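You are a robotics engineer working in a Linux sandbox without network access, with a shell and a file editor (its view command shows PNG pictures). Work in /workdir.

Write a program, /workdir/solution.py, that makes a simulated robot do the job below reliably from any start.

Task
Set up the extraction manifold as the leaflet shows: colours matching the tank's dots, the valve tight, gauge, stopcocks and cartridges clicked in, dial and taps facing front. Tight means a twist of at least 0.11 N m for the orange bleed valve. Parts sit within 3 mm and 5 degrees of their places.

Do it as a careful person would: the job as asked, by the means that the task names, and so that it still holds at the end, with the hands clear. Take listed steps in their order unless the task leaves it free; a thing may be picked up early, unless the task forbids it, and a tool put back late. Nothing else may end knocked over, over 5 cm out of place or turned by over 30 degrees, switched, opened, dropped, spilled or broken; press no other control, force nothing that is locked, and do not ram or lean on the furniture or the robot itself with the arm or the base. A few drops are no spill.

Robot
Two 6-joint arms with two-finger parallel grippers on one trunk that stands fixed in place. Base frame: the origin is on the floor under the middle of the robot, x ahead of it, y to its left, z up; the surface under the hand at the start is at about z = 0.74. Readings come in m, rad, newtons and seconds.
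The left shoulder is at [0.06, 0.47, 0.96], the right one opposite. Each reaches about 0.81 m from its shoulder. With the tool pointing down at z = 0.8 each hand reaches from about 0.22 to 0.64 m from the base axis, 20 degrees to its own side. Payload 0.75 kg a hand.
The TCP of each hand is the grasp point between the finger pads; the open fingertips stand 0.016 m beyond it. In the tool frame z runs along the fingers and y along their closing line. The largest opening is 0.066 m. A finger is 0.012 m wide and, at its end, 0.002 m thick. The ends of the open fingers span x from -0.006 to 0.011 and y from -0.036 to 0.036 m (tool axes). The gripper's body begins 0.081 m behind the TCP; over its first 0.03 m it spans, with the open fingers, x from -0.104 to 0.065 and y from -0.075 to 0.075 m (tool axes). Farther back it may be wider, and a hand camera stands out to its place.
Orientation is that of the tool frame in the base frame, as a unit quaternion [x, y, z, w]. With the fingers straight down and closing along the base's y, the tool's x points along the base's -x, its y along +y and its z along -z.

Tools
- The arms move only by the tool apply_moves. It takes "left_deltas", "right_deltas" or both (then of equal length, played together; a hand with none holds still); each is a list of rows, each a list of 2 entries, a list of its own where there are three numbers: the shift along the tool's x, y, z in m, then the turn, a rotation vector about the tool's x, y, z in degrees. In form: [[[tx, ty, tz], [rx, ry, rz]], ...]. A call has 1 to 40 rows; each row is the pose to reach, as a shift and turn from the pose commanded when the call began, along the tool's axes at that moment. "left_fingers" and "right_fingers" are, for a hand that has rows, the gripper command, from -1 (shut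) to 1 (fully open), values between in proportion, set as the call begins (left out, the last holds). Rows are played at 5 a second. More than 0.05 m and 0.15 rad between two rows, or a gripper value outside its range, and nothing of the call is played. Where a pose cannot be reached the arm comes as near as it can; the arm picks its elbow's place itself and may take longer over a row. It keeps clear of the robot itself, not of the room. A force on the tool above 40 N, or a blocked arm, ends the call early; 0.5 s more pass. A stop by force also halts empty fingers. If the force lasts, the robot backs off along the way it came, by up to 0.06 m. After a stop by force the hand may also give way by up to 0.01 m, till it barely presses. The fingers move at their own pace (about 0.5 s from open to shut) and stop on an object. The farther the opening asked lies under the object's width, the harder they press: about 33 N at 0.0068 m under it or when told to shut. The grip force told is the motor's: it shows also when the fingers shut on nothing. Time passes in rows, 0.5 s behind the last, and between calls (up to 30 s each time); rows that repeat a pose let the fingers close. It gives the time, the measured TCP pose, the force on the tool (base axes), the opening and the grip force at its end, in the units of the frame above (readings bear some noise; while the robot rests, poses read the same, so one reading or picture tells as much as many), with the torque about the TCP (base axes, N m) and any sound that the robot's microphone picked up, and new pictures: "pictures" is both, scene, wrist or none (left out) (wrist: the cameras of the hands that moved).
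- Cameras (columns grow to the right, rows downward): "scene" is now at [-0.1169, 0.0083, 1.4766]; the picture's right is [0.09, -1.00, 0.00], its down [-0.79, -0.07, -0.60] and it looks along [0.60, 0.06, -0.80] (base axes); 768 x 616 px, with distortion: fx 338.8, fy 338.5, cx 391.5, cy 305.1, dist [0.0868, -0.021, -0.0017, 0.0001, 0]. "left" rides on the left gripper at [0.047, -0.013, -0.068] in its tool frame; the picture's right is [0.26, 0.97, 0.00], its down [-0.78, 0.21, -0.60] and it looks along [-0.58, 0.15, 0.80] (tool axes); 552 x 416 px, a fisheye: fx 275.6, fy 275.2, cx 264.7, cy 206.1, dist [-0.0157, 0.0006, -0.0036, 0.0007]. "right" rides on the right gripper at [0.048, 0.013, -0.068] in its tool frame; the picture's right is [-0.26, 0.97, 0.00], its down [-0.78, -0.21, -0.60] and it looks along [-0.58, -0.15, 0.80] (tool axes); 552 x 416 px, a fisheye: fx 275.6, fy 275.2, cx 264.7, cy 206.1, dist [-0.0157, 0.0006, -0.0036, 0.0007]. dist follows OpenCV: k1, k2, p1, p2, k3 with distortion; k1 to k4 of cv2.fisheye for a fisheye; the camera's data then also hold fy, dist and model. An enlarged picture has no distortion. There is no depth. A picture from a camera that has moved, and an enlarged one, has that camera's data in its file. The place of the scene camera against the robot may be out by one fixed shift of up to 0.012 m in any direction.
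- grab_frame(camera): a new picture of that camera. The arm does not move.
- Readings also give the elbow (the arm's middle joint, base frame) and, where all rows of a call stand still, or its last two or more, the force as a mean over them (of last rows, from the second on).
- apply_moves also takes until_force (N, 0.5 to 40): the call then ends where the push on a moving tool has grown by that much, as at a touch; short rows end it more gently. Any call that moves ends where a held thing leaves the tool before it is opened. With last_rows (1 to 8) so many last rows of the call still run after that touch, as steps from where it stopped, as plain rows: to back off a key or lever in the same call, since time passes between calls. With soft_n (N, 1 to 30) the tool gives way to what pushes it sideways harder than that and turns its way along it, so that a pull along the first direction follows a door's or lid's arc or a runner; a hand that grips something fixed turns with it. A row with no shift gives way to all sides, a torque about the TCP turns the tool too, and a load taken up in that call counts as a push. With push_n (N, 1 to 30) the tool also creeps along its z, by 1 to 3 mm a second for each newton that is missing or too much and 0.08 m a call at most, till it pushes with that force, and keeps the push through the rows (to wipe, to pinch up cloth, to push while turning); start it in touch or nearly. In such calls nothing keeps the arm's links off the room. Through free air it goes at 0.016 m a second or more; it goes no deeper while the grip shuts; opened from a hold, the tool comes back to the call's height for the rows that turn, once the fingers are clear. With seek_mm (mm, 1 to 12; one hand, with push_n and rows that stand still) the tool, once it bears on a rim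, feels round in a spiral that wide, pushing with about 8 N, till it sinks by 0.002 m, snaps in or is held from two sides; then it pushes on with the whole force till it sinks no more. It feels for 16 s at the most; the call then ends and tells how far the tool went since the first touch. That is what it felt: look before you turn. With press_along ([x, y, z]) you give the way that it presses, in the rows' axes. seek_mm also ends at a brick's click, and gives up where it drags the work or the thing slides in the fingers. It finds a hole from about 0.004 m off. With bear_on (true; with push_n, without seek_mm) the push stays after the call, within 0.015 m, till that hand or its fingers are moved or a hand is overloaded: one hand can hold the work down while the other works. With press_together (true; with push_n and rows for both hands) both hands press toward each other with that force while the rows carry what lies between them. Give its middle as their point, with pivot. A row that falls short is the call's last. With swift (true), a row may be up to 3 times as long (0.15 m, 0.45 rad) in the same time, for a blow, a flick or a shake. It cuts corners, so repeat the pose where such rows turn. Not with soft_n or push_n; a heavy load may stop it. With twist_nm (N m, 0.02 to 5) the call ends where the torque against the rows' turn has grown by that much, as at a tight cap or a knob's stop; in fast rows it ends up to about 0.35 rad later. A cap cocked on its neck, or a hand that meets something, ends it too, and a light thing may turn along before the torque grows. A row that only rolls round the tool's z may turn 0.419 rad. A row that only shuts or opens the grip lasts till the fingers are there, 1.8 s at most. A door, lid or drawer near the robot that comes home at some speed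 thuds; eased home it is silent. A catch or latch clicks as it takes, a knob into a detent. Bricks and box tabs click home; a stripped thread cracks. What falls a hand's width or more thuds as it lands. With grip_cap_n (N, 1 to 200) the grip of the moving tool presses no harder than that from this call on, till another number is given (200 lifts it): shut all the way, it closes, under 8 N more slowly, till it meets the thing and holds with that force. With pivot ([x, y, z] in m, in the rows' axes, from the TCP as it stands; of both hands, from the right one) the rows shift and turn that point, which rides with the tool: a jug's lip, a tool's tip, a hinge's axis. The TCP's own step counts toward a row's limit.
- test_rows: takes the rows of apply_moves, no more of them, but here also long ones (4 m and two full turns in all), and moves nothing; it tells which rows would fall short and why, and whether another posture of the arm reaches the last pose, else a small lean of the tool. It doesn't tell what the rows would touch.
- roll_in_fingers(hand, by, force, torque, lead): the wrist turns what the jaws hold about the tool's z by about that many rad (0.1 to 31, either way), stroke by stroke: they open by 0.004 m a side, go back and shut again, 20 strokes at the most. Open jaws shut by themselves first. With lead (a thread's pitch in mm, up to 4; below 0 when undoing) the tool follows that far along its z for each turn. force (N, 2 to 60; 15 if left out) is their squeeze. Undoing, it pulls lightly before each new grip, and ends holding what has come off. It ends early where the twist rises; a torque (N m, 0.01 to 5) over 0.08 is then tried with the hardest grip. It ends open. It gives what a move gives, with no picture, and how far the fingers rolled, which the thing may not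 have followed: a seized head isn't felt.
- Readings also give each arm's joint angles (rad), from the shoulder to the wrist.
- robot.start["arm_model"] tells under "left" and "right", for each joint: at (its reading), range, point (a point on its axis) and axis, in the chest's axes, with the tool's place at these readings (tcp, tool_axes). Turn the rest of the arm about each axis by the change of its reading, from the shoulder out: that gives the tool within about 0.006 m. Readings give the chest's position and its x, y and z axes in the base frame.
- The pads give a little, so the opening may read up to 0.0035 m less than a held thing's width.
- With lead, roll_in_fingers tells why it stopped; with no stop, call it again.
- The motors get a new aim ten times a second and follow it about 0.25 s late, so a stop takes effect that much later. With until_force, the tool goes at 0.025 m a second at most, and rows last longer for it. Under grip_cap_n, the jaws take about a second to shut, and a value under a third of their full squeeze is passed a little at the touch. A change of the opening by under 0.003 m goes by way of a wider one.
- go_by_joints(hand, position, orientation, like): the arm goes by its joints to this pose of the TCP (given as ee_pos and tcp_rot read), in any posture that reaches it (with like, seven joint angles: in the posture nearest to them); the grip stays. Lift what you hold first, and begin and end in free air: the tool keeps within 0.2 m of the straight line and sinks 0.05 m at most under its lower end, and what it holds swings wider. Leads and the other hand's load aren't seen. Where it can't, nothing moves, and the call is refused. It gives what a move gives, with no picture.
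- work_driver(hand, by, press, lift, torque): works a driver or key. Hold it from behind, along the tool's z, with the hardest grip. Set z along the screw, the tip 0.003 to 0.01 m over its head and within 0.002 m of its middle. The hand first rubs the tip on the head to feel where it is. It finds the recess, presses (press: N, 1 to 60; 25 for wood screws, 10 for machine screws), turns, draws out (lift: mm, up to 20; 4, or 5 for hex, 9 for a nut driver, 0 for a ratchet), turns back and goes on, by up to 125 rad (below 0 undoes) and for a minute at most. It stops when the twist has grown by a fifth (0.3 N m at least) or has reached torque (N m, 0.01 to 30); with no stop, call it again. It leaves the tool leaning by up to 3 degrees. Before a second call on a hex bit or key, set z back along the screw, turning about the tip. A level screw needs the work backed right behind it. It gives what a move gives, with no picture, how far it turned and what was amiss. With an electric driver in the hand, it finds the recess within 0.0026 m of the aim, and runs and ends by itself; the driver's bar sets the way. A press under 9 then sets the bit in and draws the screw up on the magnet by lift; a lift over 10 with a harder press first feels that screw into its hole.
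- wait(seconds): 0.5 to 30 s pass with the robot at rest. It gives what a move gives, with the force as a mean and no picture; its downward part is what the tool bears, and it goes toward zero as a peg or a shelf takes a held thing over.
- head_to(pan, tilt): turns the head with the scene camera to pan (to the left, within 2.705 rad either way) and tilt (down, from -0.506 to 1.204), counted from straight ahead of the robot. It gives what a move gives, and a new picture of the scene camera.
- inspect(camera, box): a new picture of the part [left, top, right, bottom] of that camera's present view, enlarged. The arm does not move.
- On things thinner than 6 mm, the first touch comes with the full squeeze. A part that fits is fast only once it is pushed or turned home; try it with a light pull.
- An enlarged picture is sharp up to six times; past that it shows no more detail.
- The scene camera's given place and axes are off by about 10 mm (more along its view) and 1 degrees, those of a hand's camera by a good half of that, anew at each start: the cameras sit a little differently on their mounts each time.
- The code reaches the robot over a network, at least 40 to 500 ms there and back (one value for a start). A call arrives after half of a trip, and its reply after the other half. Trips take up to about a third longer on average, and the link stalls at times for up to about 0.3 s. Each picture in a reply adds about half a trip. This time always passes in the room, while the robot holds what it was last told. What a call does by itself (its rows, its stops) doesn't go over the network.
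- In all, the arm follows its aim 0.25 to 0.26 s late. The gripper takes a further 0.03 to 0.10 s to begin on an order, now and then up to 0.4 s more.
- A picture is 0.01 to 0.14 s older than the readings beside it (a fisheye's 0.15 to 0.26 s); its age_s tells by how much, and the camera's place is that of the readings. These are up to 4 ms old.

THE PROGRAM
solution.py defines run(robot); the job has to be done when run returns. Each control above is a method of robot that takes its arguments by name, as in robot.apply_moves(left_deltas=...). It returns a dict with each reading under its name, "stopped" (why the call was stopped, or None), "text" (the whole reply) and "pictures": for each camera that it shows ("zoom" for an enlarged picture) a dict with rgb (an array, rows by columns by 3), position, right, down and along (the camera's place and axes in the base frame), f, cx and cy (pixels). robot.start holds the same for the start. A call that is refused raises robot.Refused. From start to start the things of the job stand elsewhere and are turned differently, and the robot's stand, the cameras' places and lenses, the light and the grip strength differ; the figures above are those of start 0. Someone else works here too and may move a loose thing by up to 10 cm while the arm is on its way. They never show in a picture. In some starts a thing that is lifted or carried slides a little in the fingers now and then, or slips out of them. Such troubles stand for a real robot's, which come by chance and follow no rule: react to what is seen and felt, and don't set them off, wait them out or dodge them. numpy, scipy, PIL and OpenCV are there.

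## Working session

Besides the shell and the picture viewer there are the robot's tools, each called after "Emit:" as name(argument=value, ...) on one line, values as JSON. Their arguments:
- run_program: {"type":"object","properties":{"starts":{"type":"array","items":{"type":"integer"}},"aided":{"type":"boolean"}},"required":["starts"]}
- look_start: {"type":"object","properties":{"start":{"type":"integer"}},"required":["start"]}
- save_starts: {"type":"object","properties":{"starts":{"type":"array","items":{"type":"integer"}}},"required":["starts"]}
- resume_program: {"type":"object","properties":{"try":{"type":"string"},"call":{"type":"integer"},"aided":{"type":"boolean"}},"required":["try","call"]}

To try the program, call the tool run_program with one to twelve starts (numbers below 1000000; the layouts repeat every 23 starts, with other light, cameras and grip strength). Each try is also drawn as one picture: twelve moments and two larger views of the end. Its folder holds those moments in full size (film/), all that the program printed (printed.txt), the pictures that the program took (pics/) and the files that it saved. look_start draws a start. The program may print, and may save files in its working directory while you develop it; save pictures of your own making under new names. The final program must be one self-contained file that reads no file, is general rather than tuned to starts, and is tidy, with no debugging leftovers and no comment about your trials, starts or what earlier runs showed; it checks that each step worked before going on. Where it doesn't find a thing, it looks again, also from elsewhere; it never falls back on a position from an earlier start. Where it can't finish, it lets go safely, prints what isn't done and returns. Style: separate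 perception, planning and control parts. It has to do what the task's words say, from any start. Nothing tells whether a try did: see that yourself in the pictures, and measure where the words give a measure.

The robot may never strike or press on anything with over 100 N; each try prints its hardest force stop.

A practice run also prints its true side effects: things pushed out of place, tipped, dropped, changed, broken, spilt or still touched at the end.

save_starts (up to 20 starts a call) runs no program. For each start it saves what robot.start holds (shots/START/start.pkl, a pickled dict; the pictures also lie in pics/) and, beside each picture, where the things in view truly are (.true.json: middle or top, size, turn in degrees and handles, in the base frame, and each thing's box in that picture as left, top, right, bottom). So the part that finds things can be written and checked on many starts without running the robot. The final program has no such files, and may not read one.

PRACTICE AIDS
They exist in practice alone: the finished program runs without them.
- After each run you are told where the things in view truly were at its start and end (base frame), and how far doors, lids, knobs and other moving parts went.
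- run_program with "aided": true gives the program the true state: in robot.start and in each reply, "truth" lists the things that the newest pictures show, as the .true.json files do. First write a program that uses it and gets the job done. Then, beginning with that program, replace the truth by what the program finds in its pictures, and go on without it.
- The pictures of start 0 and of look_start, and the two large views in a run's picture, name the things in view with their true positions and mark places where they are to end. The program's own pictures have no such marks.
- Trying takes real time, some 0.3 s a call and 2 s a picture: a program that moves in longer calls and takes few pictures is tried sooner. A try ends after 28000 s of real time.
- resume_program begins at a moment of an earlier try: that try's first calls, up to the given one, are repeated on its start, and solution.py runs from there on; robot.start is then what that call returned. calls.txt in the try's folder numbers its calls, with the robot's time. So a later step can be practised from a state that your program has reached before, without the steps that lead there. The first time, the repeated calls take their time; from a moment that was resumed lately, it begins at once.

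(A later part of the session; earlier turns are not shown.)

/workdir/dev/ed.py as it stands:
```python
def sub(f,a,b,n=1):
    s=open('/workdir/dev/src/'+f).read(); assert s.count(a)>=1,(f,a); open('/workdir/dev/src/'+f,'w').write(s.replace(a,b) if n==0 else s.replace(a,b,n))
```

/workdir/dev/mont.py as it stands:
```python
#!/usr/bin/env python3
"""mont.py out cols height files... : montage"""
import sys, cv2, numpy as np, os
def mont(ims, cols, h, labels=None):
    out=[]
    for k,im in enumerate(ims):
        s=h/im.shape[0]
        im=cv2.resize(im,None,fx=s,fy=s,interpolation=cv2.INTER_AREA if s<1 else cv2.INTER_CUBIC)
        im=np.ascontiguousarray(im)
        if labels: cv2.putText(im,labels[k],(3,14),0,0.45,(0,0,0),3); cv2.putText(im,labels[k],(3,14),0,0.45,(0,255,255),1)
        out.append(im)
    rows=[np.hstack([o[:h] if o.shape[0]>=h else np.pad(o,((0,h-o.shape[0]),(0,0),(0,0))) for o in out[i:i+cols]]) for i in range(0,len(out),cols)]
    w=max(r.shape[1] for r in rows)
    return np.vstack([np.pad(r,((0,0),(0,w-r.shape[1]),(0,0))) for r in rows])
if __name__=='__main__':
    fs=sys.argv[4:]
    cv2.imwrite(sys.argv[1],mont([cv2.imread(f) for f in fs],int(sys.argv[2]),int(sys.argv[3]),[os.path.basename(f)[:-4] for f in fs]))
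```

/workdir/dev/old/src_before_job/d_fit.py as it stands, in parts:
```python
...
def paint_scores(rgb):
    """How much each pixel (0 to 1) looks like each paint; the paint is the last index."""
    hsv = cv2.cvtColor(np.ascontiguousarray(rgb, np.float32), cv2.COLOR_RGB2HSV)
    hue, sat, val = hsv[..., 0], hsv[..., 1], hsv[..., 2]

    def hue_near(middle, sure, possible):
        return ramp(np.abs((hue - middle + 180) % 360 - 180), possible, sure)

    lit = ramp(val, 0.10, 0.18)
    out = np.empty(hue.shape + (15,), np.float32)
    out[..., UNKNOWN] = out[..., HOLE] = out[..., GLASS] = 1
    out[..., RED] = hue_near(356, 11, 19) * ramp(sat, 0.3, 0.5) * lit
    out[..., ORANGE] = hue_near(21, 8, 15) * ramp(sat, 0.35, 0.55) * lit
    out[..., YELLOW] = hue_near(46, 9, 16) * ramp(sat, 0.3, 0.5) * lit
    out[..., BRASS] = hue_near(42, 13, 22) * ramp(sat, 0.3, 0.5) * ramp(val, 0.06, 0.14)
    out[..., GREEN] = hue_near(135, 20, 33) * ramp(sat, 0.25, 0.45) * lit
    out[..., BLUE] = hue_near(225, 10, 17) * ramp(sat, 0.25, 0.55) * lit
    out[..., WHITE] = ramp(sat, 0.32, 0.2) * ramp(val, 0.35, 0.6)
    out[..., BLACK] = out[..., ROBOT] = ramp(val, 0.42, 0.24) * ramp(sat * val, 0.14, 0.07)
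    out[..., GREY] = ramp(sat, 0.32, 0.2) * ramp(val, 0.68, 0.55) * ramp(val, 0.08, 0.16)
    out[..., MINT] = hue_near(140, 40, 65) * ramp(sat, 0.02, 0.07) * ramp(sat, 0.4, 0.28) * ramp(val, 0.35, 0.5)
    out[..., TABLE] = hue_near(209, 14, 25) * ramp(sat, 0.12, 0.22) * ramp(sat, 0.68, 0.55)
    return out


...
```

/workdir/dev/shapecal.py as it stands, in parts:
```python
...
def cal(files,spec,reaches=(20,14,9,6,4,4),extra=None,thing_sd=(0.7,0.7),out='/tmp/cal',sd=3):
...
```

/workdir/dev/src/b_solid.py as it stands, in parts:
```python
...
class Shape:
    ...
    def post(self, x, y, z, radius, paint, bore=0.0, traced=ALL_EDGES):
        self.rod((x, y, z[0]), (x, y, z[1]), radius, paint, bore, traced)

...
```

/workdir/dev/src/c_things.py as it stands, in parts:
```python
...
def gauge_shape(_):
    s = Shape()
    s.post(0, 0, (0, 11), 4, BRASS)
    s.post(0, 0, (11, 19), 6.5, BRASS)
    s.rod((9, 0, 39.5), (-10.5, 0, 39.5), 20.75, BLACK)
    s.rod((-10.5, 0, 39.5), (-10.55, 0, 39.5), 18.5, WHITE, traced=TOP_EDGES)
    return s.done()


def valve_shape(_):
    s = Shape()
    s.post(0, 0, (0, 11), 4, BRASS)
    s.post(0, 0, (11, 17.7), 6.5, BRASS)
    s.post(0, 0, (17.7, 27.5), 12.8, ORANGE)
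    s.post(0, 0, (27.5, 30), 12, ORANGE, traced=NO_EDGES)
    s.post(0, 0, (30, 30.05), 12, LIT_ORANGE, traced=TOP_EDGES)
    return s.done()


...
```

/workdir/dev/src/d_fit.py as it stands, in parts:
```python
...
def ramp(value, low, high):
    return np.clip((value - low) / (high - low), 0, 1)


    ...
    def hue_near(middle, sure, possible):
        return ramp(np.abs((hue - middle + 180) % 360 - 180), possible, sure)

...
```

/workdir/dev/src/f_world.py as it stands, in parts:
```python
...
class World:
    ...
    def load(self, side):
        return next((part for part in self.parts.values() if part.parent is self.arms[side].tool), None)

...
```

```bash
cd /workdir; cat dev/src/d_fit.py
```

```text
# ======================================================================================
# Perception: fitting shapes to pictures
# ======================================================================================


def ramp(value, low, high):
    return np.clip((value - low) / (high - low), 0, 1)


def paint_scores(rgb):
    """How much each pixel (0 to 1) looks like each paint; the paint is the last index."""
    hsv = cv2.cvtColor(np.ascontiguousarray(rgb, np.float32), cv2.COLOR_RGB2HSV)
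    hue, sat, val = hsv[..., 0], hsv[..., 1], hsv[..., 2]

    def hue_near(middle, sure, possible):
        return ramp(np.abs((hue - middle + 180) % 360 - 180), possible, sure)

    lit = ramp(val, 0.10, 0.18)
    out = np.empty(hue.shape + PAINTS.shape, np.float32)
    out[..., UNKNOWN] = out[..., HOLE] = out[..., GLASS] = 1
    out[..., RED] = hue_near(356, 11, 19) * ramp(sat, 0.3, 0.5) * lit
    out[..., ORANGE] = out[..., LIT_ORANGE] = hue_near(21, 8, 15) * ramp(sat, 0.35, 0.55) * lit
    out[..., YELLOW] = hue_near(46, 9, 16) * ramp(sat, 0.3, 0.5) * lit
    out[..., BRASS] = hue_near(42, 13, 22) * ramp(sat, 0.3, 0.5) * ramp(val, 0.06, 0.14)
    out[..., GREEN] = hue_near(135, 20, 33) * ramp(sat, 0.25, 0.45) * lit
    out[..., BLUE] = hue_near(225, 10, 17) * ramp(sat, 0.25, 0.55) * lit
    out[..., WHITE] = ramp(sat, 0.32, 0.2) * ramp(val, 0.35, 0.6)
    out[..., BLACK] = out[..., ROBOT] = ramp(val, 0.42, 0.24) * ramp(sat * val, 0.14, 0.07)
    out[..., GREY] = ramp(sat, 0.32, 0.2) * ramp(val, 0.68, 0.55) * ramp(val, 0.08, 0.16)
    out[..., MINT] = hue_near(140, 40, 65) * ramp(sat, 0.02, 0.07) * ramp(sat, 0.4, 0.28) * ramp(val, 0.35, 0.5)
    out[..., TABLE] = hue_near(209, 14, 25) * ramp(sat, 0.12, 0.22) * ramp(sat, 0.68, 0.55)
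    return out


def spread(shift, turn):
    """A pose's covariance from the deviations of its shift (mm) and its turn (degrees), each one number or three."""
    return np.diag(np.r_[np.broadcast_to(shift, 3) * MM, np.broadcast_to(turn, 3) * DEG] ** 2)


class Frame:
    """A pose that rides on a parent. A thing is a frame with a shape."""

    def __init__(self, local=None, parent=None, shape=None):
        self.state = np.eye(4) if local is None else local.copy()
        self.parent, self.shape = parent, shape

    @property
    def local(self):
        return self.state

    @property
    def world(self):
        return self.local if self.parent is None else self.parent.world @ self.local

    def line(self):
        """This frame and all that it rides on."""
        return [self] + (self.parent.line() if self.parent else [])

    def rides_on(self, other):
        return other in self.line()

    def nudge(self, step):
        self.state = nudged(self.state, step)

    def gain(self):
        """The frame's shift and turn, in its own axes, for each number of a nudge."""
        return np.eye(6)


class Joints(Frame):
    """The tool's pose by an arm's joint readings. What is unsure here are the readings' offsets."""

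    def __init__(self, chain, parent):
        super().__init__(parent=parent)
        self.chain, self.state, self.angles, self._known = chain, np.zeros(6), np.zeros(6), (None, None)

    @property
    def local(self):
        q = self.angles + self.state
        if not np.array_equal(q, self._known[0]):
            self._known = q, self.chain.forward(q)
        return self._known[1]

    def nudge(self, step):
        self.state = self.state + step

    def gain(self):
        return np.kron(np.eye(2), self.local[:3, :3].T) @ self.chain.jacobian(self.angles + self.state)


class Belief:
    """How unsure the frames are, all together: one covariance with six rows for each."""

    def __init__(self):
        self.frames, self.cov = [], np.zeros((0, 0))

    def rows(self, frames):
        return np.array([6 * self.frames.index(f) + k for f in frames for k in range(6)], int)

    def doubt(self, frame, cov, keep=1.0):
        """Keep this share of what is known of the frame's error, and add a new one."""
        if frame not in self.frames:
            self.frames.append(frame)
            self.cov = np.pad(self.cov, (0, 6))
        rows = self.rows([frame])
        self.cov[rows] *= keep
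        self.cov[:, rows] *= keep
        self.cov[np.ix_(rows, rows)] += cov

    def _sway(self, carrier, place):
        """How a place that rides on the carrier moves, in its own axes, with each of the unsure numbers."""
        out = np.zeros((6, len(self.cov)))
        for frame in carrier.line() if carrier else []:
            if frame in self.frames:
                out[:, self.rows([frame])] = carry(frame.world, place) @ frame.gain()
        return out

    def between(self, frame, other, place):
        """The covariance of a place on the frame as seen from the other frame."""
        sway = self._sway(frame, place) - self._sway(other, place)
        return sway @ self.cov @ sway.T

    def attach(self, frame, parent):
        """Let the frame ride on another parent from now on, without moving it."""
        place = frame.world
        change = np.eye(len(self.cov))
        change[self.rows([frame])] = self._sway(frame, place) - self._sway(parent, place)
        self.cov = change @ self.cov @ change.T
        frame.state, frame.parent = (inv(parent.world) @ place if parent else place), parent

    def learn(self, frames, step, cov):
        """These frames were nudged by the step and are now as sure as cov says; let the others follow."""
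        rows = self.rows(frames)
        before = self.cov[np.ix_(rows, rows)]
        gain = np.linalg.solve(before, self.cov[rows]).T
        for frame, follow in zip(self.frames, (gain @ step).reshape(-1, 6)):
            if frame not in frames:
                frame.nudge(follow)
        self.cov = self.cov - gain @ (before - cov) @ gain.T
        self.cov = (self.cov + self.cov.T) / 2

    def observe(self, frame, other, place, wanted, noise):
        """Learn that a place on the frame lies as wanted, seen from the other frame, within the noise."""
        sway = self._sway(frame, place) - self._sway(other, place)
        gain = self.cov @ sway.T @ np.linalg.inv(sway @ self.cov @ sway.T + noise)
        for each, step in zip(self.frames, (gain @ step_between(place, wanted)).reshape(-1, 6)):
            each.nudge(step)
        self.cov = self.cov - gain @ sway @ self.cov
        self.cov = (self.cov + self.cov.T) / 2


class View:
    """An enlarged picture (these have no distortion) and the frame of the camera that took it."""

    TABLE_COLOUR = np.array([0.44, 0.53, 0.62])

    def __init__(self, picture, camera, balance=1.0):
        self.image = (picture['rgb'] * (balance / 255)).astype(np.float32)
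        self.f, self.centre = picture['f'], np.array([picture['cx'], picture['cy']]) - 0.5
        self.size = np.array(self.image.shape[1::-1])
        self.camera = camera
        self._blurred, self._scores = {}, {}

    def crop(self, points, margin):
        """Keep only what lies within the margin round the points."""
        pixels = self.project(points)
        pad = 20 + self.f * margin / np.linalg.norm(points - self.camera.world[:3, 3], axis=1).min()
        low = np.clip(pixels.min(0) - pad, 0, self.size - 16).astype(int)
        high = np.clip(pixels.max(0) + pad, low + 16, self.size).astype(int)
        self.image, self.centre, self.size = self.image[low[1]:high[1], low[0]:high[0]].copy(), self.centre - low, high - low
        return self

    def project(self, points):
        p = apply(inv(self.camera.world), points)
        return self.centre + self.f * p[..., :2] / np.maximum(p[..., 2:], 1e-6)

    def rays(self, pixels):
        p = (np.asarray(pixels, float) - self.centre) / self.f
        return unit(np.concatenate([p, np.ones(p.shape[:-1] + (1,))], -1)) @ self.camera.world[:3, :3].T

    def at_height(self, pixels, z):
        eye, rays = self.camera.world[:3, 3], self.rays(pixels)
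        return eye + rays * (z - eye[2]) / rays[..., 2:]

    def holds(self, pixels, margin=0):
        return ((pixels >= margin) & (pixels <= self.size - 1 - margin)).all(-1)

    def colours(self, pixels, blur):
        blur = round(blur * 2) / 2
        if blur not in self._blurred:
            self._blurred[blur] = cv2.GaussianBlur(self.image, (0, 0), max(blur, 0.6))
        if pixels is None:
            return self._blurred[blur]
        return cv2.remap(self._blurred[blur], pixels.astype(np.float32), None, cv2.INTER_LINEAR,
                         borderMode=cv2.BORDER_REPLICATE)

    def balance(self, things):
        """The gain for each channel that gives the table its known colour."""
        pixels = np.mgrid[:self.size[0]:8, :self.size[1]:8].reshape(2, -1).T
        x, y, _ = self.at_height(pixels, TABLE_TOP).T
        pixels = pixels[(self.cast(things, pixels)[1] == TABLE) & (x > 0.3) & (x < 0.8) & (np.abs(y) < 0.5)]
        rgb = self.image[pixels[:, 1], pixels[:, 0]]
        if len(rgb) < 200:
            return np.ones(3)
        blueness = rgb[:, 2] - rgb[:, 0]
        return np.clip(self.TABLE_COLOUR / np.median(rgb[blueness >= np.median(blueness)], axis=0), 0.6, 1.6)

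    def paints_within(self, radius):
        """Coarse maps of where each paint is near, followed by maps of where something else is near."""
        cell = max(1, round(radius / 2))
        fine = max(1, min(cell, 2))
        if fine not in self._scores:
            self._scores[fine] = paint_scores(cv2.resize(self.colours(None, 0.6), None, fx=1 / fine, fy=1 / fine,
                                                         interpolation=cv2.INTER_AREA))
        scores = np.dstack([self._scores[fine], 1 - self._scores[fine]])
        scores = cv2.dilate(scores, np.ones((math.ceil(cell / fine),) * 2, np.uint8))
        scores = cv2.resize(scores, None, fx=fine / cell, fy=fine / cell, interpolation=cv2.INTER_NEAREST_EXACT)
        scores = cv2.GaussianBlur(cv2.dilate(scores, np.ones((3, 3), np.uint8)), (3, 3), 0)
        return cell, np.pad(scores, ((1, 1), (1, 1), (0, 0)), constant_values=0.2)

    def cast(self, things, pixels):
        """Distance, paint and index of the thing that each pixel should show."""
        eye, rays = self.camera.world[:3, 3], self.rays(pixels)
        depth, paint, owner = np.full(len(rays), np.inf), np.full(len(rays), UNKNOWN), np.full(len(rays), -1)
        for k, thing in enumerate(things):
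            T = inv(thing.world)
            own_eye, own_rays = apply(T, eye), rays @ T[:3, :3].T
            way = thing.shape.middle - own_eye
            near = np.flatnonzero(way @ way - np.maximum(own_rays @ way, 0) ** 2 < thing.shape.reach ** 2)
            if len(near):
                t, p = thing.shape.cast(own_eye, own_rays[near])
                front = t < depth[near]
                near = near[front]
                depth[near], paint[near], owner[near] = t[front], p[front], k
        return depth, paint, owner


class Edges:
    """The edge points of some things that a view should show, with the paints at their two sides."""

    def __init__(self, view, targets, things, spacing=9):
        self.view, self.targets = view, targets
        C = view.camera.world
        eye = C[:3, 3]
        found = []
        for k, thing in enumerate(targets):
            T = thing.world
            own, along = thing.shape.outline(apply(inv(T), eye), spacing / view.f)
            found.append(np.column_stack([own, apply(T, own), along @ T[:3, :3].T, np.full(len(own), k)]))
        found = np.vstack(found)
        index = np.flatnonzero(((found[:, 3:6] - eye) @ C[:3, 2] > 0.02) & view.holds(view.project(found[:, 3:6]), 4))
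        own, points, along, owner = np.hsplit(found[index], [3, 6, 9])
        pixels = view.project(points)
        normals = unit(view.project(points + along * 1e-5) - pixels)[:, ::-1] * [1, -1]
        distance = np.linalg.norm(points - eye, axis=1)
        gap = np.clip(0.35 * MM * view.f / distance, 1.5, 4)[:, None]
        depth, paint, _ = view.cast(things, np.vstack([pixels, pixels + gap * normals, pixels - gap * normals]))
        depth, paint = depth.reshape(3, -1), paint.reshape(3, -1)
        clear = (depth[0] > distance - 0.4 * MM) & (depth[1:].min(0) > distance - 2 * MM - 6 * gap[:, 0] * distance / view.f)
        keep = clear & (paint[1] != paint[2]) & ~np.isin(paint[1:], VAGUE).all(0)
        self.index, self.own, self.owner = index[keep], own[keep], owner[keep, 0].astype(int)
        self.points, self.pixels, self.normals = points[keep], pixels[keep], normals[keep]
        self.paints, self.scale = paint[1:, keep], view.f / distance[keep]

    def __len__(self):
        return len(self.points)

    def search(self, reach):
        """Look along the normals, so many pixels far, for the three likeliest edges at each point."""
        step = max(0.7, reach / 14)
        side = max(2, round(2.1 / step))
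        n = math.ceil(reach / step) + side
        line = self.pixels[:, None] + self.normals[:, None] * (np.arange(-n, n + 1) * step)[None, :, None]
        across = self.normals[:, None, ::-1] * [1.5, -1.5]
        rgb = sum(self.view.colours(line + s * across, 0.6 * step) for s in (-1, 0, 1)) / 3
        change = np.linalg.norm(rgb[:, 2:] - rgb[:, :-2], axis=2)
        level = rgb[:, 1:-1].max(2)
        scores, rows = paint_scores(rgb), np.arange(len(self))
        first, second = scores[rows, :, self.paints[0]], scores[rows, :, self.paints[1]]
        vague = np.isin(self.paints, VAGUE)[..., None]
        first, second = np.where(vague[0], 1 - 0.8 * second, first), np.where(vague[1], 1 - 0.8 * first, second)
        before, here, after = (change[:, side - 1 + k:change.shape[1] - side + 1 + k] for k in (-1, 0, 1))
        worth = (ramp(here / (0.15 + level[:, side - 1:level.shape[1] - side + 1]), 0.02, 0.2)
                 * (0.03 + first[:, 2 * side:]) * (0.15 + second[:, :-2 * side])
                 * (here > before) * (here >= after) * self.view.holds(line[:, side:-side], 2))
        worth = worth * np.sqrt(here / (here.max(1, keepdims=True) + 1e-6))
        best = np.argsort(-worth, axis=1)[:, :3]
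        before, here, after, self.worth = (np.take_along_axis(v, best, 1) for v in (before, here, after, worth))
        fine = np.clip(0.5 * (before - after) / np.minimum(before - 2 * here + after, -1e-9), -0.5, 0.5)
        self.offsets = (best - (n - side) + fine) * step

    def likeness(self, places, radius):
        """For each set of places of the points: how many find their two paints within the radius."""
        cell, maps = self.view.paints_within(radius)
        vague = np.isin(self.paints, VAGUE)
        wanted = np.where(vague, self.paints[::-1] + len(PAINTS), self.paints)
        found = 1
        for side, sign in enumerate((1, -1)):
            at = ((places + sign * 0.8 * radius * self.normals + 0.5) / cell + 1).astype(np.int32)
            found = found * maps[np.clip(at[..., 1], 0, maps.shape[0] - 1), np.clip(at[..., 0], 0, maps.shape[1] - 1), wanted[side]]
        return found.sum(-1)

    def slopes(self, frames, way=None):
        """How far each point moves along its normal (or another way in the picture) for a step of each frame."""
        C = self.view.camera.world
        p = apply(inv(C), self.points)
        way = self.normals if way is None else np.broadcast_to(way, self.normals.shape)
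        pull = np.column_stack([way, -(way * p[:, :2]).sum(1) / p[:, 2]])
        pull = (pull * self.view.f / p[:, 2:]) @ C[:3, :3].T
        columns = []
        for frame in frames:
            T = frame.world
            sign = np.array([t.rides_on(frame) for t in self.targets], float)[self.owner] - self.view.camera.rides_on(frame)
            own = pull @ T[:3, :3]
            columns.append(sign[:, None] * np.hstack([own, np.cross(apply(inv(T), self.points), own)]) @ frame.gain())
        return np.hstack(columns)


class Fit:
    """Moves the unsure frames until the shapes' edges lie on the edges in the pictures. Ends with keep or undo.

    A sighting is a view and the things to trace in it; any of the things given besides may hide them.
    """

    ALIKE = 5.0

    def __init__(self, belief, sightings, things):
        self.belief, self.sightings, self.things = belief, sightings, things
        carriers = {f for view, targets in sightings for end in [view.camera] + targets for f in end.line()}
        self.frames = [f for f in belief.frames if f in carriers]
        self.before = self.after = [f.state for f in self.frames]
        rows = belief.rows(self.frames)
        self.cov = belief.cov[np.ix_(rows, rows)]
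        self.prior = self.info = np.linalg.inv(self.cov)
        self.step, self.edges = np.zeros(len(rows)), []

    def _trace(self, spacing):
        return [e for e in (Edges(view, targets, self.things, spacing) for view, targets in self.sightings) if len(e) > 3]

    def _nudge(self, step):
        self.step = self.step + step
        for frame, own in zip(self.frames, step.reshape(-1, 6)):
            frame.nudge(own)
        self.after = [f.state for f in self.frames]

    def hunt(self, tries=1000):
        """A rough search through all that the belief allows, for when the edges may be far off."""
        edges = self._trace(14)
        if not edges:
            return self
        root = np.linalg.cholesky(self.cov)
        slopes = [np.stack([e.slopes(self.frames, way) for way in np.eye(2)], 1) @ root for e in edges]
        flat = np.concatenate(slopes).reshape(-1, len(root))
        sizes, ways = np.linalg.eigh(flat.T @ flat / len(flat))
        ways = ways[:, sizes > min(0.25, 0.5 * sizes[-1])]
        slopes = [s @ ways for s in slopes]
        ranges = [math.sqrt(np.median((s ** 2).sum((1, 2)))) for s in slopes]
        rng, best, width = np.random.default_rng(0), np.zeros((1, ways.shape[1])), 1.0
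        while width * max(ranges) > 5:
            draws = best[rng.integers(len(best), size=tries)] + width * rng.normal(size=(tries, best.shape[1]))
            draws = np.vstack([best, draws])
            score = -0.0015 * len(flat) * (draws ** 2).sum(1)
            for e, s, r in zip(edges, slopes, ranges):
                places = e.pixels + (draws @ s.reshape(-1, best.shape[1]).T).reshape(len(draws), -1, 2)
                score = score + e.likeness(places, max(3.0, 0.3 * width * r))
            best = draws[np.argsort(-score)[:12]]
            width, tries = width * 0.55, 400
        self._nudge(root @ ways @ best[0])
        return self

    def run(self, reaches=(14, 9, 5, 4)):
        """One round for each reach: how many pixels an edge may lie from where it is expected."""
        for reach in reaches:
            self.edges = self._trace(9)
            if self.edges:
                self._round(reach)
        return self

    def _round(self, reach):
        for e in self.edges:
            e.search(reach)
        J = np.vstack([e.slopes(self.frames) for e in self.edges])
        offsets, worth, scale = (np.concatenate([getattr(e, n) for e in self.edges]) for n in ('offsets', 'worth', 'scale'))
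        noise = np.hypot(max(0.45, reach / 20), 0.1 * MM * scale)
        step = np.zeros(len(self.step))
        for share in (0.6, 0.4, 0.25, 0.15, 0.1, 0.05, 0, 0):
            width = np.hypot(share * reach, 1.5 * noise)
            near = worth * np.exp(-0.5 * ((offsets - (J @ step)[:, None]) / width[:, None]) ** 2)
            total = near.sum(1)
            weight = total / (total + 0.12) / (self.ALIKE * (noise ** 2 + (0.2 * share * reach) ** 2))
            aim = (near * offsets).sum(1) / (total + 1e-12)
            self.info = self.prior + J.T @ (J * weight[:, None])
            step = np.linalg.solve(self.info, J.T @ (weight * aim) - self.prior @ self.step)
        self._nudge(step)
        for e, t in zip(self.edges, np.split(total, np.cumsum([len(e) for e in self.edges])[:-1])):
            e.matched = t > 0.12

    def support(self, thing):
        """The share of the thing's expected edge points that were found, and how many were expected."""
        found = [e.matched[e.owner == e.targets.index(thing)] for e in self.edges if thing in e.targets]
        found = np.concatenate(found) if found else np.zeros(0)
        return float(found.sum() / max(len(found), 1)), len(found)

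    def surprise(self):
        """By how many deviations the frames had to move."""
        return math.sqrt(self.step @ self.prior @ self.step)

    def keep(self):
        for frame, state in zip(self.frames, self.after):
            frame.state = state
        self.belief.learn(self.frames, self.step, np.linalg.inv(self.info))

    def undo(self):
        for frame, state in zip(self.frames, self.before):
            frame.state = state
```

```bash
cd /workdir; python dev/mont.py /tmp/m.jpg 4 330 runs/030_start1/v012* runs/030_start1/v013* runs/030_start1/v035* runs/030_start1/v040* runs/030_start3/v015* runs/030_start3/v017* runs/030_start3/v021* runs/030_start6/v016*
```

```text
(no output)
```

View /tmp/m.jpg

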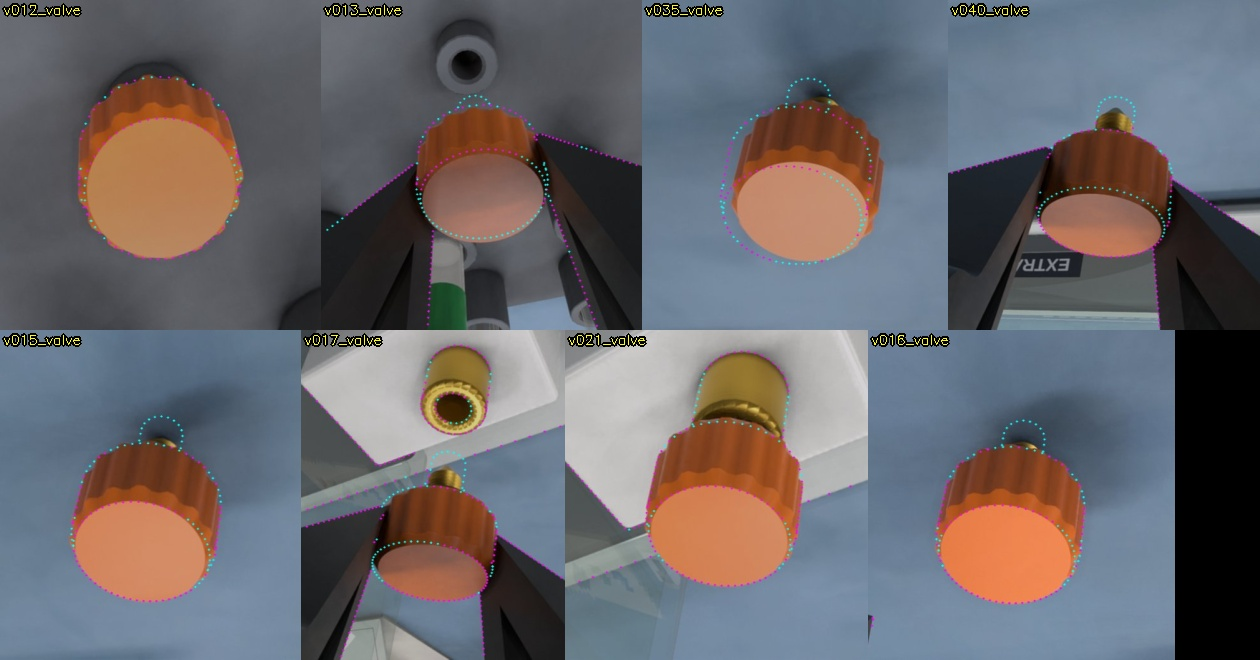

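```bash
cd /workdir; cat dev/shapecal.py; for s in 1 3 6; do ls runs/030_start$s/v0[0-5]*valve* | sed 's/.*\/v//; s/_.*//' | tr '\n' ' '; echo; done
```

```text
"""Bundle adjustment of the numbers in the shape functions, from saved view###.pkl files.
usage: cal(files, {'tube_shape': ['52.5','67'], 'G': ['RIM']}, rounds)"""
exec(open('/workdir/dev/lib.py').read())
import re,ast
SRC=open('/workdir/dev/src/c_things.py').read()
FUN={n.name:ast.get_source_segment(SRC,n) for n in ast.parse(SRC).body if isinstance(n,ast.FunctionDef)}
G=globals()
class Model:
    def __init__(s,spec):
        s.names=[(f,l) for f,ls in spec.items() for l in ls]
        s.v=np.array([float(G[l]) if f=='G' else float(l) for f,l in s.names]); s.v0=s.v.copy(); s.code={}
        for f,src in FUN.items():
            for k,(g,l) in enumerate(s.names):
                if g==f:
                    src,n=re.subn(r'(?<![\w.\[])'+re.escape(l)+r'(?![\w.])','_P[%d]'%k,src); assert n,(g,l)
            s.code[f]=compile(src,f,'exec')
    def shape(s,name,v=None):
        v=s.v if v is None else v
        ns=dict(G); ns['_P']=v
        for k,(g,l) in enumerate(s.names):
            if g=='G': ns[l]=v[k]
        ws=name.split(); f=ws[-1]+'_shape'; exec(s.code[f],ns)
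        if ws[-1] in('tank','tray','mat'): return ns[f]()
        return ns[f]({v:k for k,v in COLOURS.items()}.get(ws[0]))
def load_view(f):
    d=pickle.load(open(f,'rb')); cam=Frame(d['cam'])
    v=View(dict(rgb=d['image'],f=d['f'],cx=d['centre'][0]+.5,cy=d['centre'][1]+.5),cam); return v,d
MID=dict(tube=(0,0,37.5),cartridge=(0,0,36),stopcock=(-4,0,15.5),gauge=(0,0,30),valve=(0,0,15),rack=(0,0,44),lid=(0,0,22.5))
TANKS={1:(.535,-.09)}
TABLE_S=slab_shape((0,1100),(-900,900),(700,740),TABLE)
BODY=[finger_shape(-1),finger_shape(1),None,limb_shape(300),limb_shape(300)]
def cal(files,spec,reaches=(20,14,9,6,4,4),extra=None,thing_sd=(0.7,0.7),out='/tmp/cal',sd=3):
    M=Model(spec); sets=[]; os.makedirs(out,exist_ok=True)
    for f in files:
        v,d=load_view(f); things={}
        for n,T in d['things'].items():
            if n in('stand','leaflet and tub','table'): continue
            things[n]=Thing(n,None); things[n].state=T
        others=[Frame(shape=TABLE_S)]+[Frame(T,shape=sh or palm_shape(SIDES[h])) for h,Ts in d['body'].items() for T,sh in zip(Ts,BODY)]
        tg=[things[n] for n in things if n in d['targets'] or (extra and extra(n,f))]
        sds={}
        for t in d.get('truth') or []:
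            ws=t['name'].split(); n=(ws[0]+' ' if ws[-1] in('tube','stopcock','cartridge') else '')+ws[-1]
            if n not in things: continue
            th=things[n]; mid=np.array(MID[ws[-1]])*MM; R=th.state[:3,:3]
            if np.linalg.norm(apply(th.state,mid)-t['centre'])>0.012: continue
            if t['tilt']==0:
                yaw=(t['yaw']+90)*DEG; now=math.atan2(R[1,0],R[0,0])
                if ws[-1]=='rack' and abs(wrap(yaw-now))>2: yaw+=math.pi
                R=rot_z(yaw)
            c=np.array(t['centre'])
            if t['tilt']==0 and abs(c[2]-mid[2]-.75)<.0007: c[2]=.75+mid[2]
            th.state=pose(c-R@mid,R); sds[n]=(0.35,0.3) if t['tilt']==0 else (1,2)
        if 'tank' in things:
            T=things['tank'].state; things['tank'].state=pose([T[0,3],T[1,3],.74],rot_z(math.atan2(T[1,0],T[0,0]))); sds['tank']=((1.5,1.5,.02),(.02,.02,.4))
            run=int(f.split('start')[1].split('/')[0])%23
            if run in TANKS: things['tank'].state=pose(TANKS[run]+(.74,)); sds['tank']=((.3,.3,.02),(.02,.02,.1))
        if 'tray' in things:
            d0=pickle.load(open(os.path.dirname(f)+'/view000.pkl','rb')); tb=[t for t in d0.get('truth') or [] if 'collection' in t['name']]
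            if len(tb)==4:
                R=rot_z((tb[0]['yaw']+90)*DEG); o=np.mean([t['centre'] for t in tb],0)-R@[.0895,0,0]; o[2]=.75
                things['tray'].state=pose(o,R); sds['tray']=((.3,.3,.02),(.02,.02,.3))
        sets.append(dict(sds=sds,f=f,v=v,things=things,others=others,tg=tg,step=np.zeros(6+6*len(tg))))
    n=len(M.v)
    for reach in reaches:
        names={k for s in sets for k in s['things']}
        base={k:M.shape(k) for k in names}; pert={}
        rows=[]
        for s in sets:
            for k,t in s['things'].items(): t.shape=base[k]
            v=s['v']; e=s['e']=Edges(v,s['tg'],list(s['things'].values())+s['others'],6)
            if len(e)<4: continue
            e.search(reach); frames=[v.camera]+s['tg']; J=e.slopes(frames); eye=v.camera.world[:3,3]
            Js=np.zeros((len(e),n))
            def pts(shapes): 
                return [apply(t.world,sh.outline(apply(inv(t.world),eye),6/v.f)[0]) for t,sh in zip(s['tg'],shapes)]
            p0=pts([t.shape for t in s['tg']]); 
            for k in range(n):
                dv=M.v.copy(); dv[k]+=1e-4; p1=list(p0); ch=False
                for i,t in enumerate(s['tg']):
                    if M.names[k][0] not in('G',t.name.split()[-1]+'_shape'): continue
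                    if (t.name,k) not in pert: pert[t.name,k]=M.shape(t.name,dv)
                    q=apply(t.world,pert[t.name,k].outline(apply(inv(t.world),eye),6/v.f)[0])
                    if q.shape==p0[i].shape: p1[i]=q; ch=True
                if ch: Js[:,k]=((v.project(np.vstack(p1)[e.index])-e.pixels)*e.normals).sum(1)/1e-4
            prior=np.diag(1/np.r_[np.diag(spread(5,1)),np.concatenate([np.diag(spread(*s['sds'].get(t.name,thing_sd))) for t in s['tg']])])
            rows.append((s,e,J,Js,prior,frames))
        dp=np.zeros(n); ds=[np.zeros(r[2].shape[1]) for r in rows]
        for share in (0.6,0.4,0.25,0.15,0.1,0.05,0,0):
            A=np.eye(n)/sd**2; b=-(M.v-M.v0)/sd**2; keep=[]
            for (s,e,J,Js,prior,frames),d in zip(rows,ds):
                noise=np.hypot(max(.45,reach/20),.1*MM*e.scale); width=np.hypot(share*reach,1.5*noise)
                near=e.worth*np.exp(-.5*((e.offsets-(J@d+Js@dp)[:,None])/width[:,None])**2); tot=near.sum(1)
                w=tot/(tot+.12)/(5*(noise**2+(.2*share*reach)**2)); aim=(near*e.offsets).sum(1)/(tot+1e-12); e.matched=tot>.12
                H=np.linalg.inv(prior+J.T@(J*w[:,None])); B=J.T@(Js*w[:,None]); g=J.T@(w*aim)-prior@s['step']
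                A+=Js.T@(Js*w[:,None])-B.T@H@B; b+=Js.T@(w*aim)-B.T@H@g; keep.append((H,B,g))
            dp=np.linalg.solve(A,b); ds=[H@(g-B@dp) for H,B,g in keep]
        M.v+=dp
        for (s,e,J,Js,prior,frames),d in zip(rows,ds):
            s['step']+=d
            for fr,o in zip(frames,d.reshape(-1,6)): fr.nudge(o)
    sdv=np.sqrt(np.diag(np.linalg.inv(A))); last=None; line=''
    for (f,l),v0,v,sg in zip(M.names,M.v0,M.v,sdv):
        if f!=last: line+='\n'+f+': '; last=f
        line+='%s->%.2f(%.2f) '%(l if f!='G' else '%s %g'%(l,v0),v,sg)
    print(line); sup={}
    for s,e,*_ in rows:
        class F: edges=[e]
        cv2.imwrite(out+'/'+s['f'].split('/')[-2][:3]+s['f'].split('/')[-2][9:]+'_'+s['f'][-7:-4]+'.jpg',draw(s['v'],s['tg'],[],F))
        for k,t in enumerate(s['tg']):
            m=e.matched[e.owner==k]
            if len(m)>10: sup.setdefault(t.name.split()[-1],[]).append(m.mean())
    print({k:'%.2f min %.2f'%(np.mean(v),min(v)) for k,v in sup.items()})
    return M,sets
012 013 032 033 034 035 036 037 038 039 040 041 042 043 044 045 046 047 048 049 050 
010 011 012 013 014 015 016 017 018 019 020 021 022 023 024 025 026 
011 012 013 014 015 016 017 018 019 020 021 022 023 024 025 026 027 
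```

```bash
cd /workdir; cat > /tmp/e.py <<'E'
from ed import sub
sub('c_things.py','''    s.post(0, 0, (0, 11), 4, BRASS)
    s.post(0, 0, (11, 17.7), 6.5, BRASS)
    s.post(0, 0, (17.7, 27.5), 12.8, ORANGE)
    s.post(0, 0, (27.5, 30), 12, ORANGE, traced=NO_EDGES)
    s.post(0, 0, (30, 30.05), 12, LIT_ORANGE, traced=TOP_EDGES)
''','''    s.post(0, 0, (0, 4.5), 4, GLASS)
    s.post(0, 0, (4.5, 11), 3.5, BRASS)
    s.post(0, 0, (11, 17.7), 6.5, BRASS)
    s.post(0, 0, (17.7, 27.5), 12.8, ORANGE)
    s.post(0, 0, (27.5, 30), 11.4, ORANGE, traced=NO_EDGES)
    s.post(0, 0, (30, 30 + 0.05), 11.4, LIT_ORANGE, traced=TOP_EDGES)
''')
sub('d_fit.py','''    out[..., ORANGE] = out[..., LIT_ORANGE] = hue_near(21, 8, 15) * ramp(sat, 0.35, 0.55) * lit
''','''    out[..., ORANGE] = hue_near(21, 8, 15) * ramp(sat, 0.35, 0.55) * lit
    out[..., LIT_ORANGE] = hue_near(21, 10, 17) * ramp(sat, 0.15, 0.3) * lit
''')
E
PYTHONPATH=dev python /tmp/e.py; sed -i 's/things\[n\]=Thing(n,None)/things[n]=Thing(n,TABLE_S)/' dev/shapecal.py; cat > /tmp/c.py <<'E'
import sys; sys.path.insert(0,'/workdir/dev')
from shapecal import *
fs=[f.replace('/v0','/view0').replace('_valve.jpg','.pkl') for f in sorted(glob.glob('runs/030_start*/v0*_valve.jpg')) if 'pin' not in f and not f.endswith('start1/v037_valve.jpg')]
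fs=[f for f in fs if not pickle.load(open(f,'rb'))['scene']]; print(len(fs))
cal(fs,{'valve_shape':['4.5','3.5','17.7','27.5','12.8','11.4','30']},reaches=(30,20,14,9,6,4),thing_sd=(1,2))
E
rm -rf /tmp/cal; OPENBLAS_NUM_THREADS=1 python /tmp/c.py; ls /tmp/cal | tr '\n' ' '
```

```text
34

valve_shape: 4.5->5.13(0.24) 3.5->3.89(0.05) 17.7->18.13(0.20) 27.5->28.51(0.19) 12.8->12.86(0.03) 11.4->11.48(0.03) 30->30.96(0.18) 
{'valve': '0.79 min 0.66', 'tank': '0.81 min 0.64'}
0301_012.jpg 0301_013.jpg 0301_032.jpg 0301_033.jpg 0301_035.jpg 0301_039.jpg 0301_040.jpg 0301_041.jpg 0301_043.jpg 0301_045.jpg 0301_047.jpg 0301_049.jpg 0303_010.jpg 0303_011.jpg 0303_012.jpg 0303_013.jpg 0303_015.jpg 0303_016.jpg 0303_017.jpg 0303_019.jpg 0303_021.jpg 0303_023.jpg 0303_025.jpg 0306_011.jpg 0306_012.jpg 0306_013.jpg 0306_014.jpg 0306_016.jpg 0306_017.jpg 0306_018.jpg 0306_020.jpg 0306_022.jpg 0306_024.jpg 0306_026.jpg 
```

```bash
cd /workdir; cat > /tmp/e.py <<'E'
from ed import sub
sub('c_things.py','''    s.post(0, 0, (0, 4.5), 4, GLASS)
    s.post(0, 0, (4.5, 11), 3.5, BRASS)
    s.post(0, 0, (11, 17.7), 6.5, BRASS)
    s.post(0, 0, (17.7, 27.5), 12.8, ORANGE)
    s.post(0, 0, (27.5, 30), 11.4, ORANGE, traced=NO_EDGES)
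    s.post(0, 0, (30, 30 + 0.05), 11.4, LIT_ORANGE, traced=TOP_EDGES)
''','''    s.post(0, 0, (0, 4.7), 4, GLASS)
    s.post(0, 0, (4.7, 11), 3.9, BRASS)
    s.post(0, 0, (11, 17.7), 6.5, BRASS)
    s.post(0, 0, (17.7, 28), 12.85, ORANGE)
    s.post(0, 0, (28, 30.4), 11.5, ORANGE, traced=NO_EDGES)
    s.post(0, 0, (30.4, 30.45), 11.5, LIT_ORANGE, traced=TOP_EDGES)
''')
E
PYTHONPATH=dev python /tmp/e.py; cd /tmp/cal; python /workdir/dev/mont.py /tmp/m.jpg 4 330 0301_012.jpg 0301_013.jpg 0301_035.jpg 0301_040.jpg 0303_015.jpg 0303_017.jpg 0303_021.jpg 0306_016.jpg
```

```text
(no output)
```

View /tmp/m.jpg

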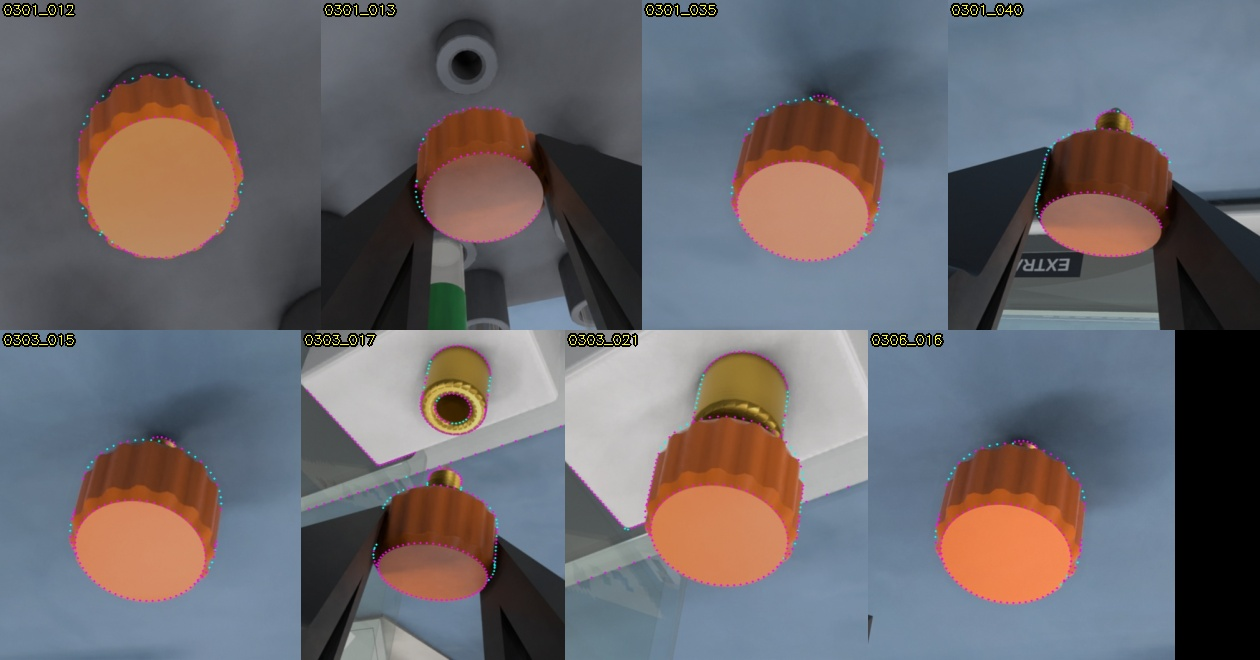

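```bash
cd /workdir; dev/lg 030_start1 | grep -E 'tank' | grep -E 'lid|s tank' | cut -c1-150 | head -14; python dev/mont.py /tmp/m.jpg 2 420 runs/030_start1/v014* runs/030_start1/v189* runs/030_start1/v190* runs/030_start6/v038*
```

```text
 v14 ok 1/3 s tank 44/368 s0.9 [-0.2 0. 0. 0. 0. 0. ] alt 0.44 0.45 0.44
 v70 ok 1/3 s tank 39/323 valve 100/28 s0.8 [0.2 0. -0.1 0. -0. 0. ] alt 0.39 0.39 0.40
 v90 ok 1/3 s tank 38/323 valve 100/28 s0.4 [0.1 0. -0. 0. -0. 0. ] alt 0.38 0.38 0.38
 v110 ok 1/3 s tank 39/323 valve 100/28 s0.3 [0.1 -0. -0. 0. -0. 0. ] alt 0.39 0.39 0.40
 v130 ok 1/1 s tank 98/323 valve 100/28 s0.2 [-0. -0. -0. -0. 0. -0.] 
 v189 FAIL 1/4 l+s lid 67/119,84/117 tank 60/48,27/162 f91 s2.2 [0. 0. 0. 0. 0. 0.] err [-3.6 -1.9 -0.8] tilt 1/1 yaw 1/0.9 alt 0.75 0.75 0.75 0.75
```

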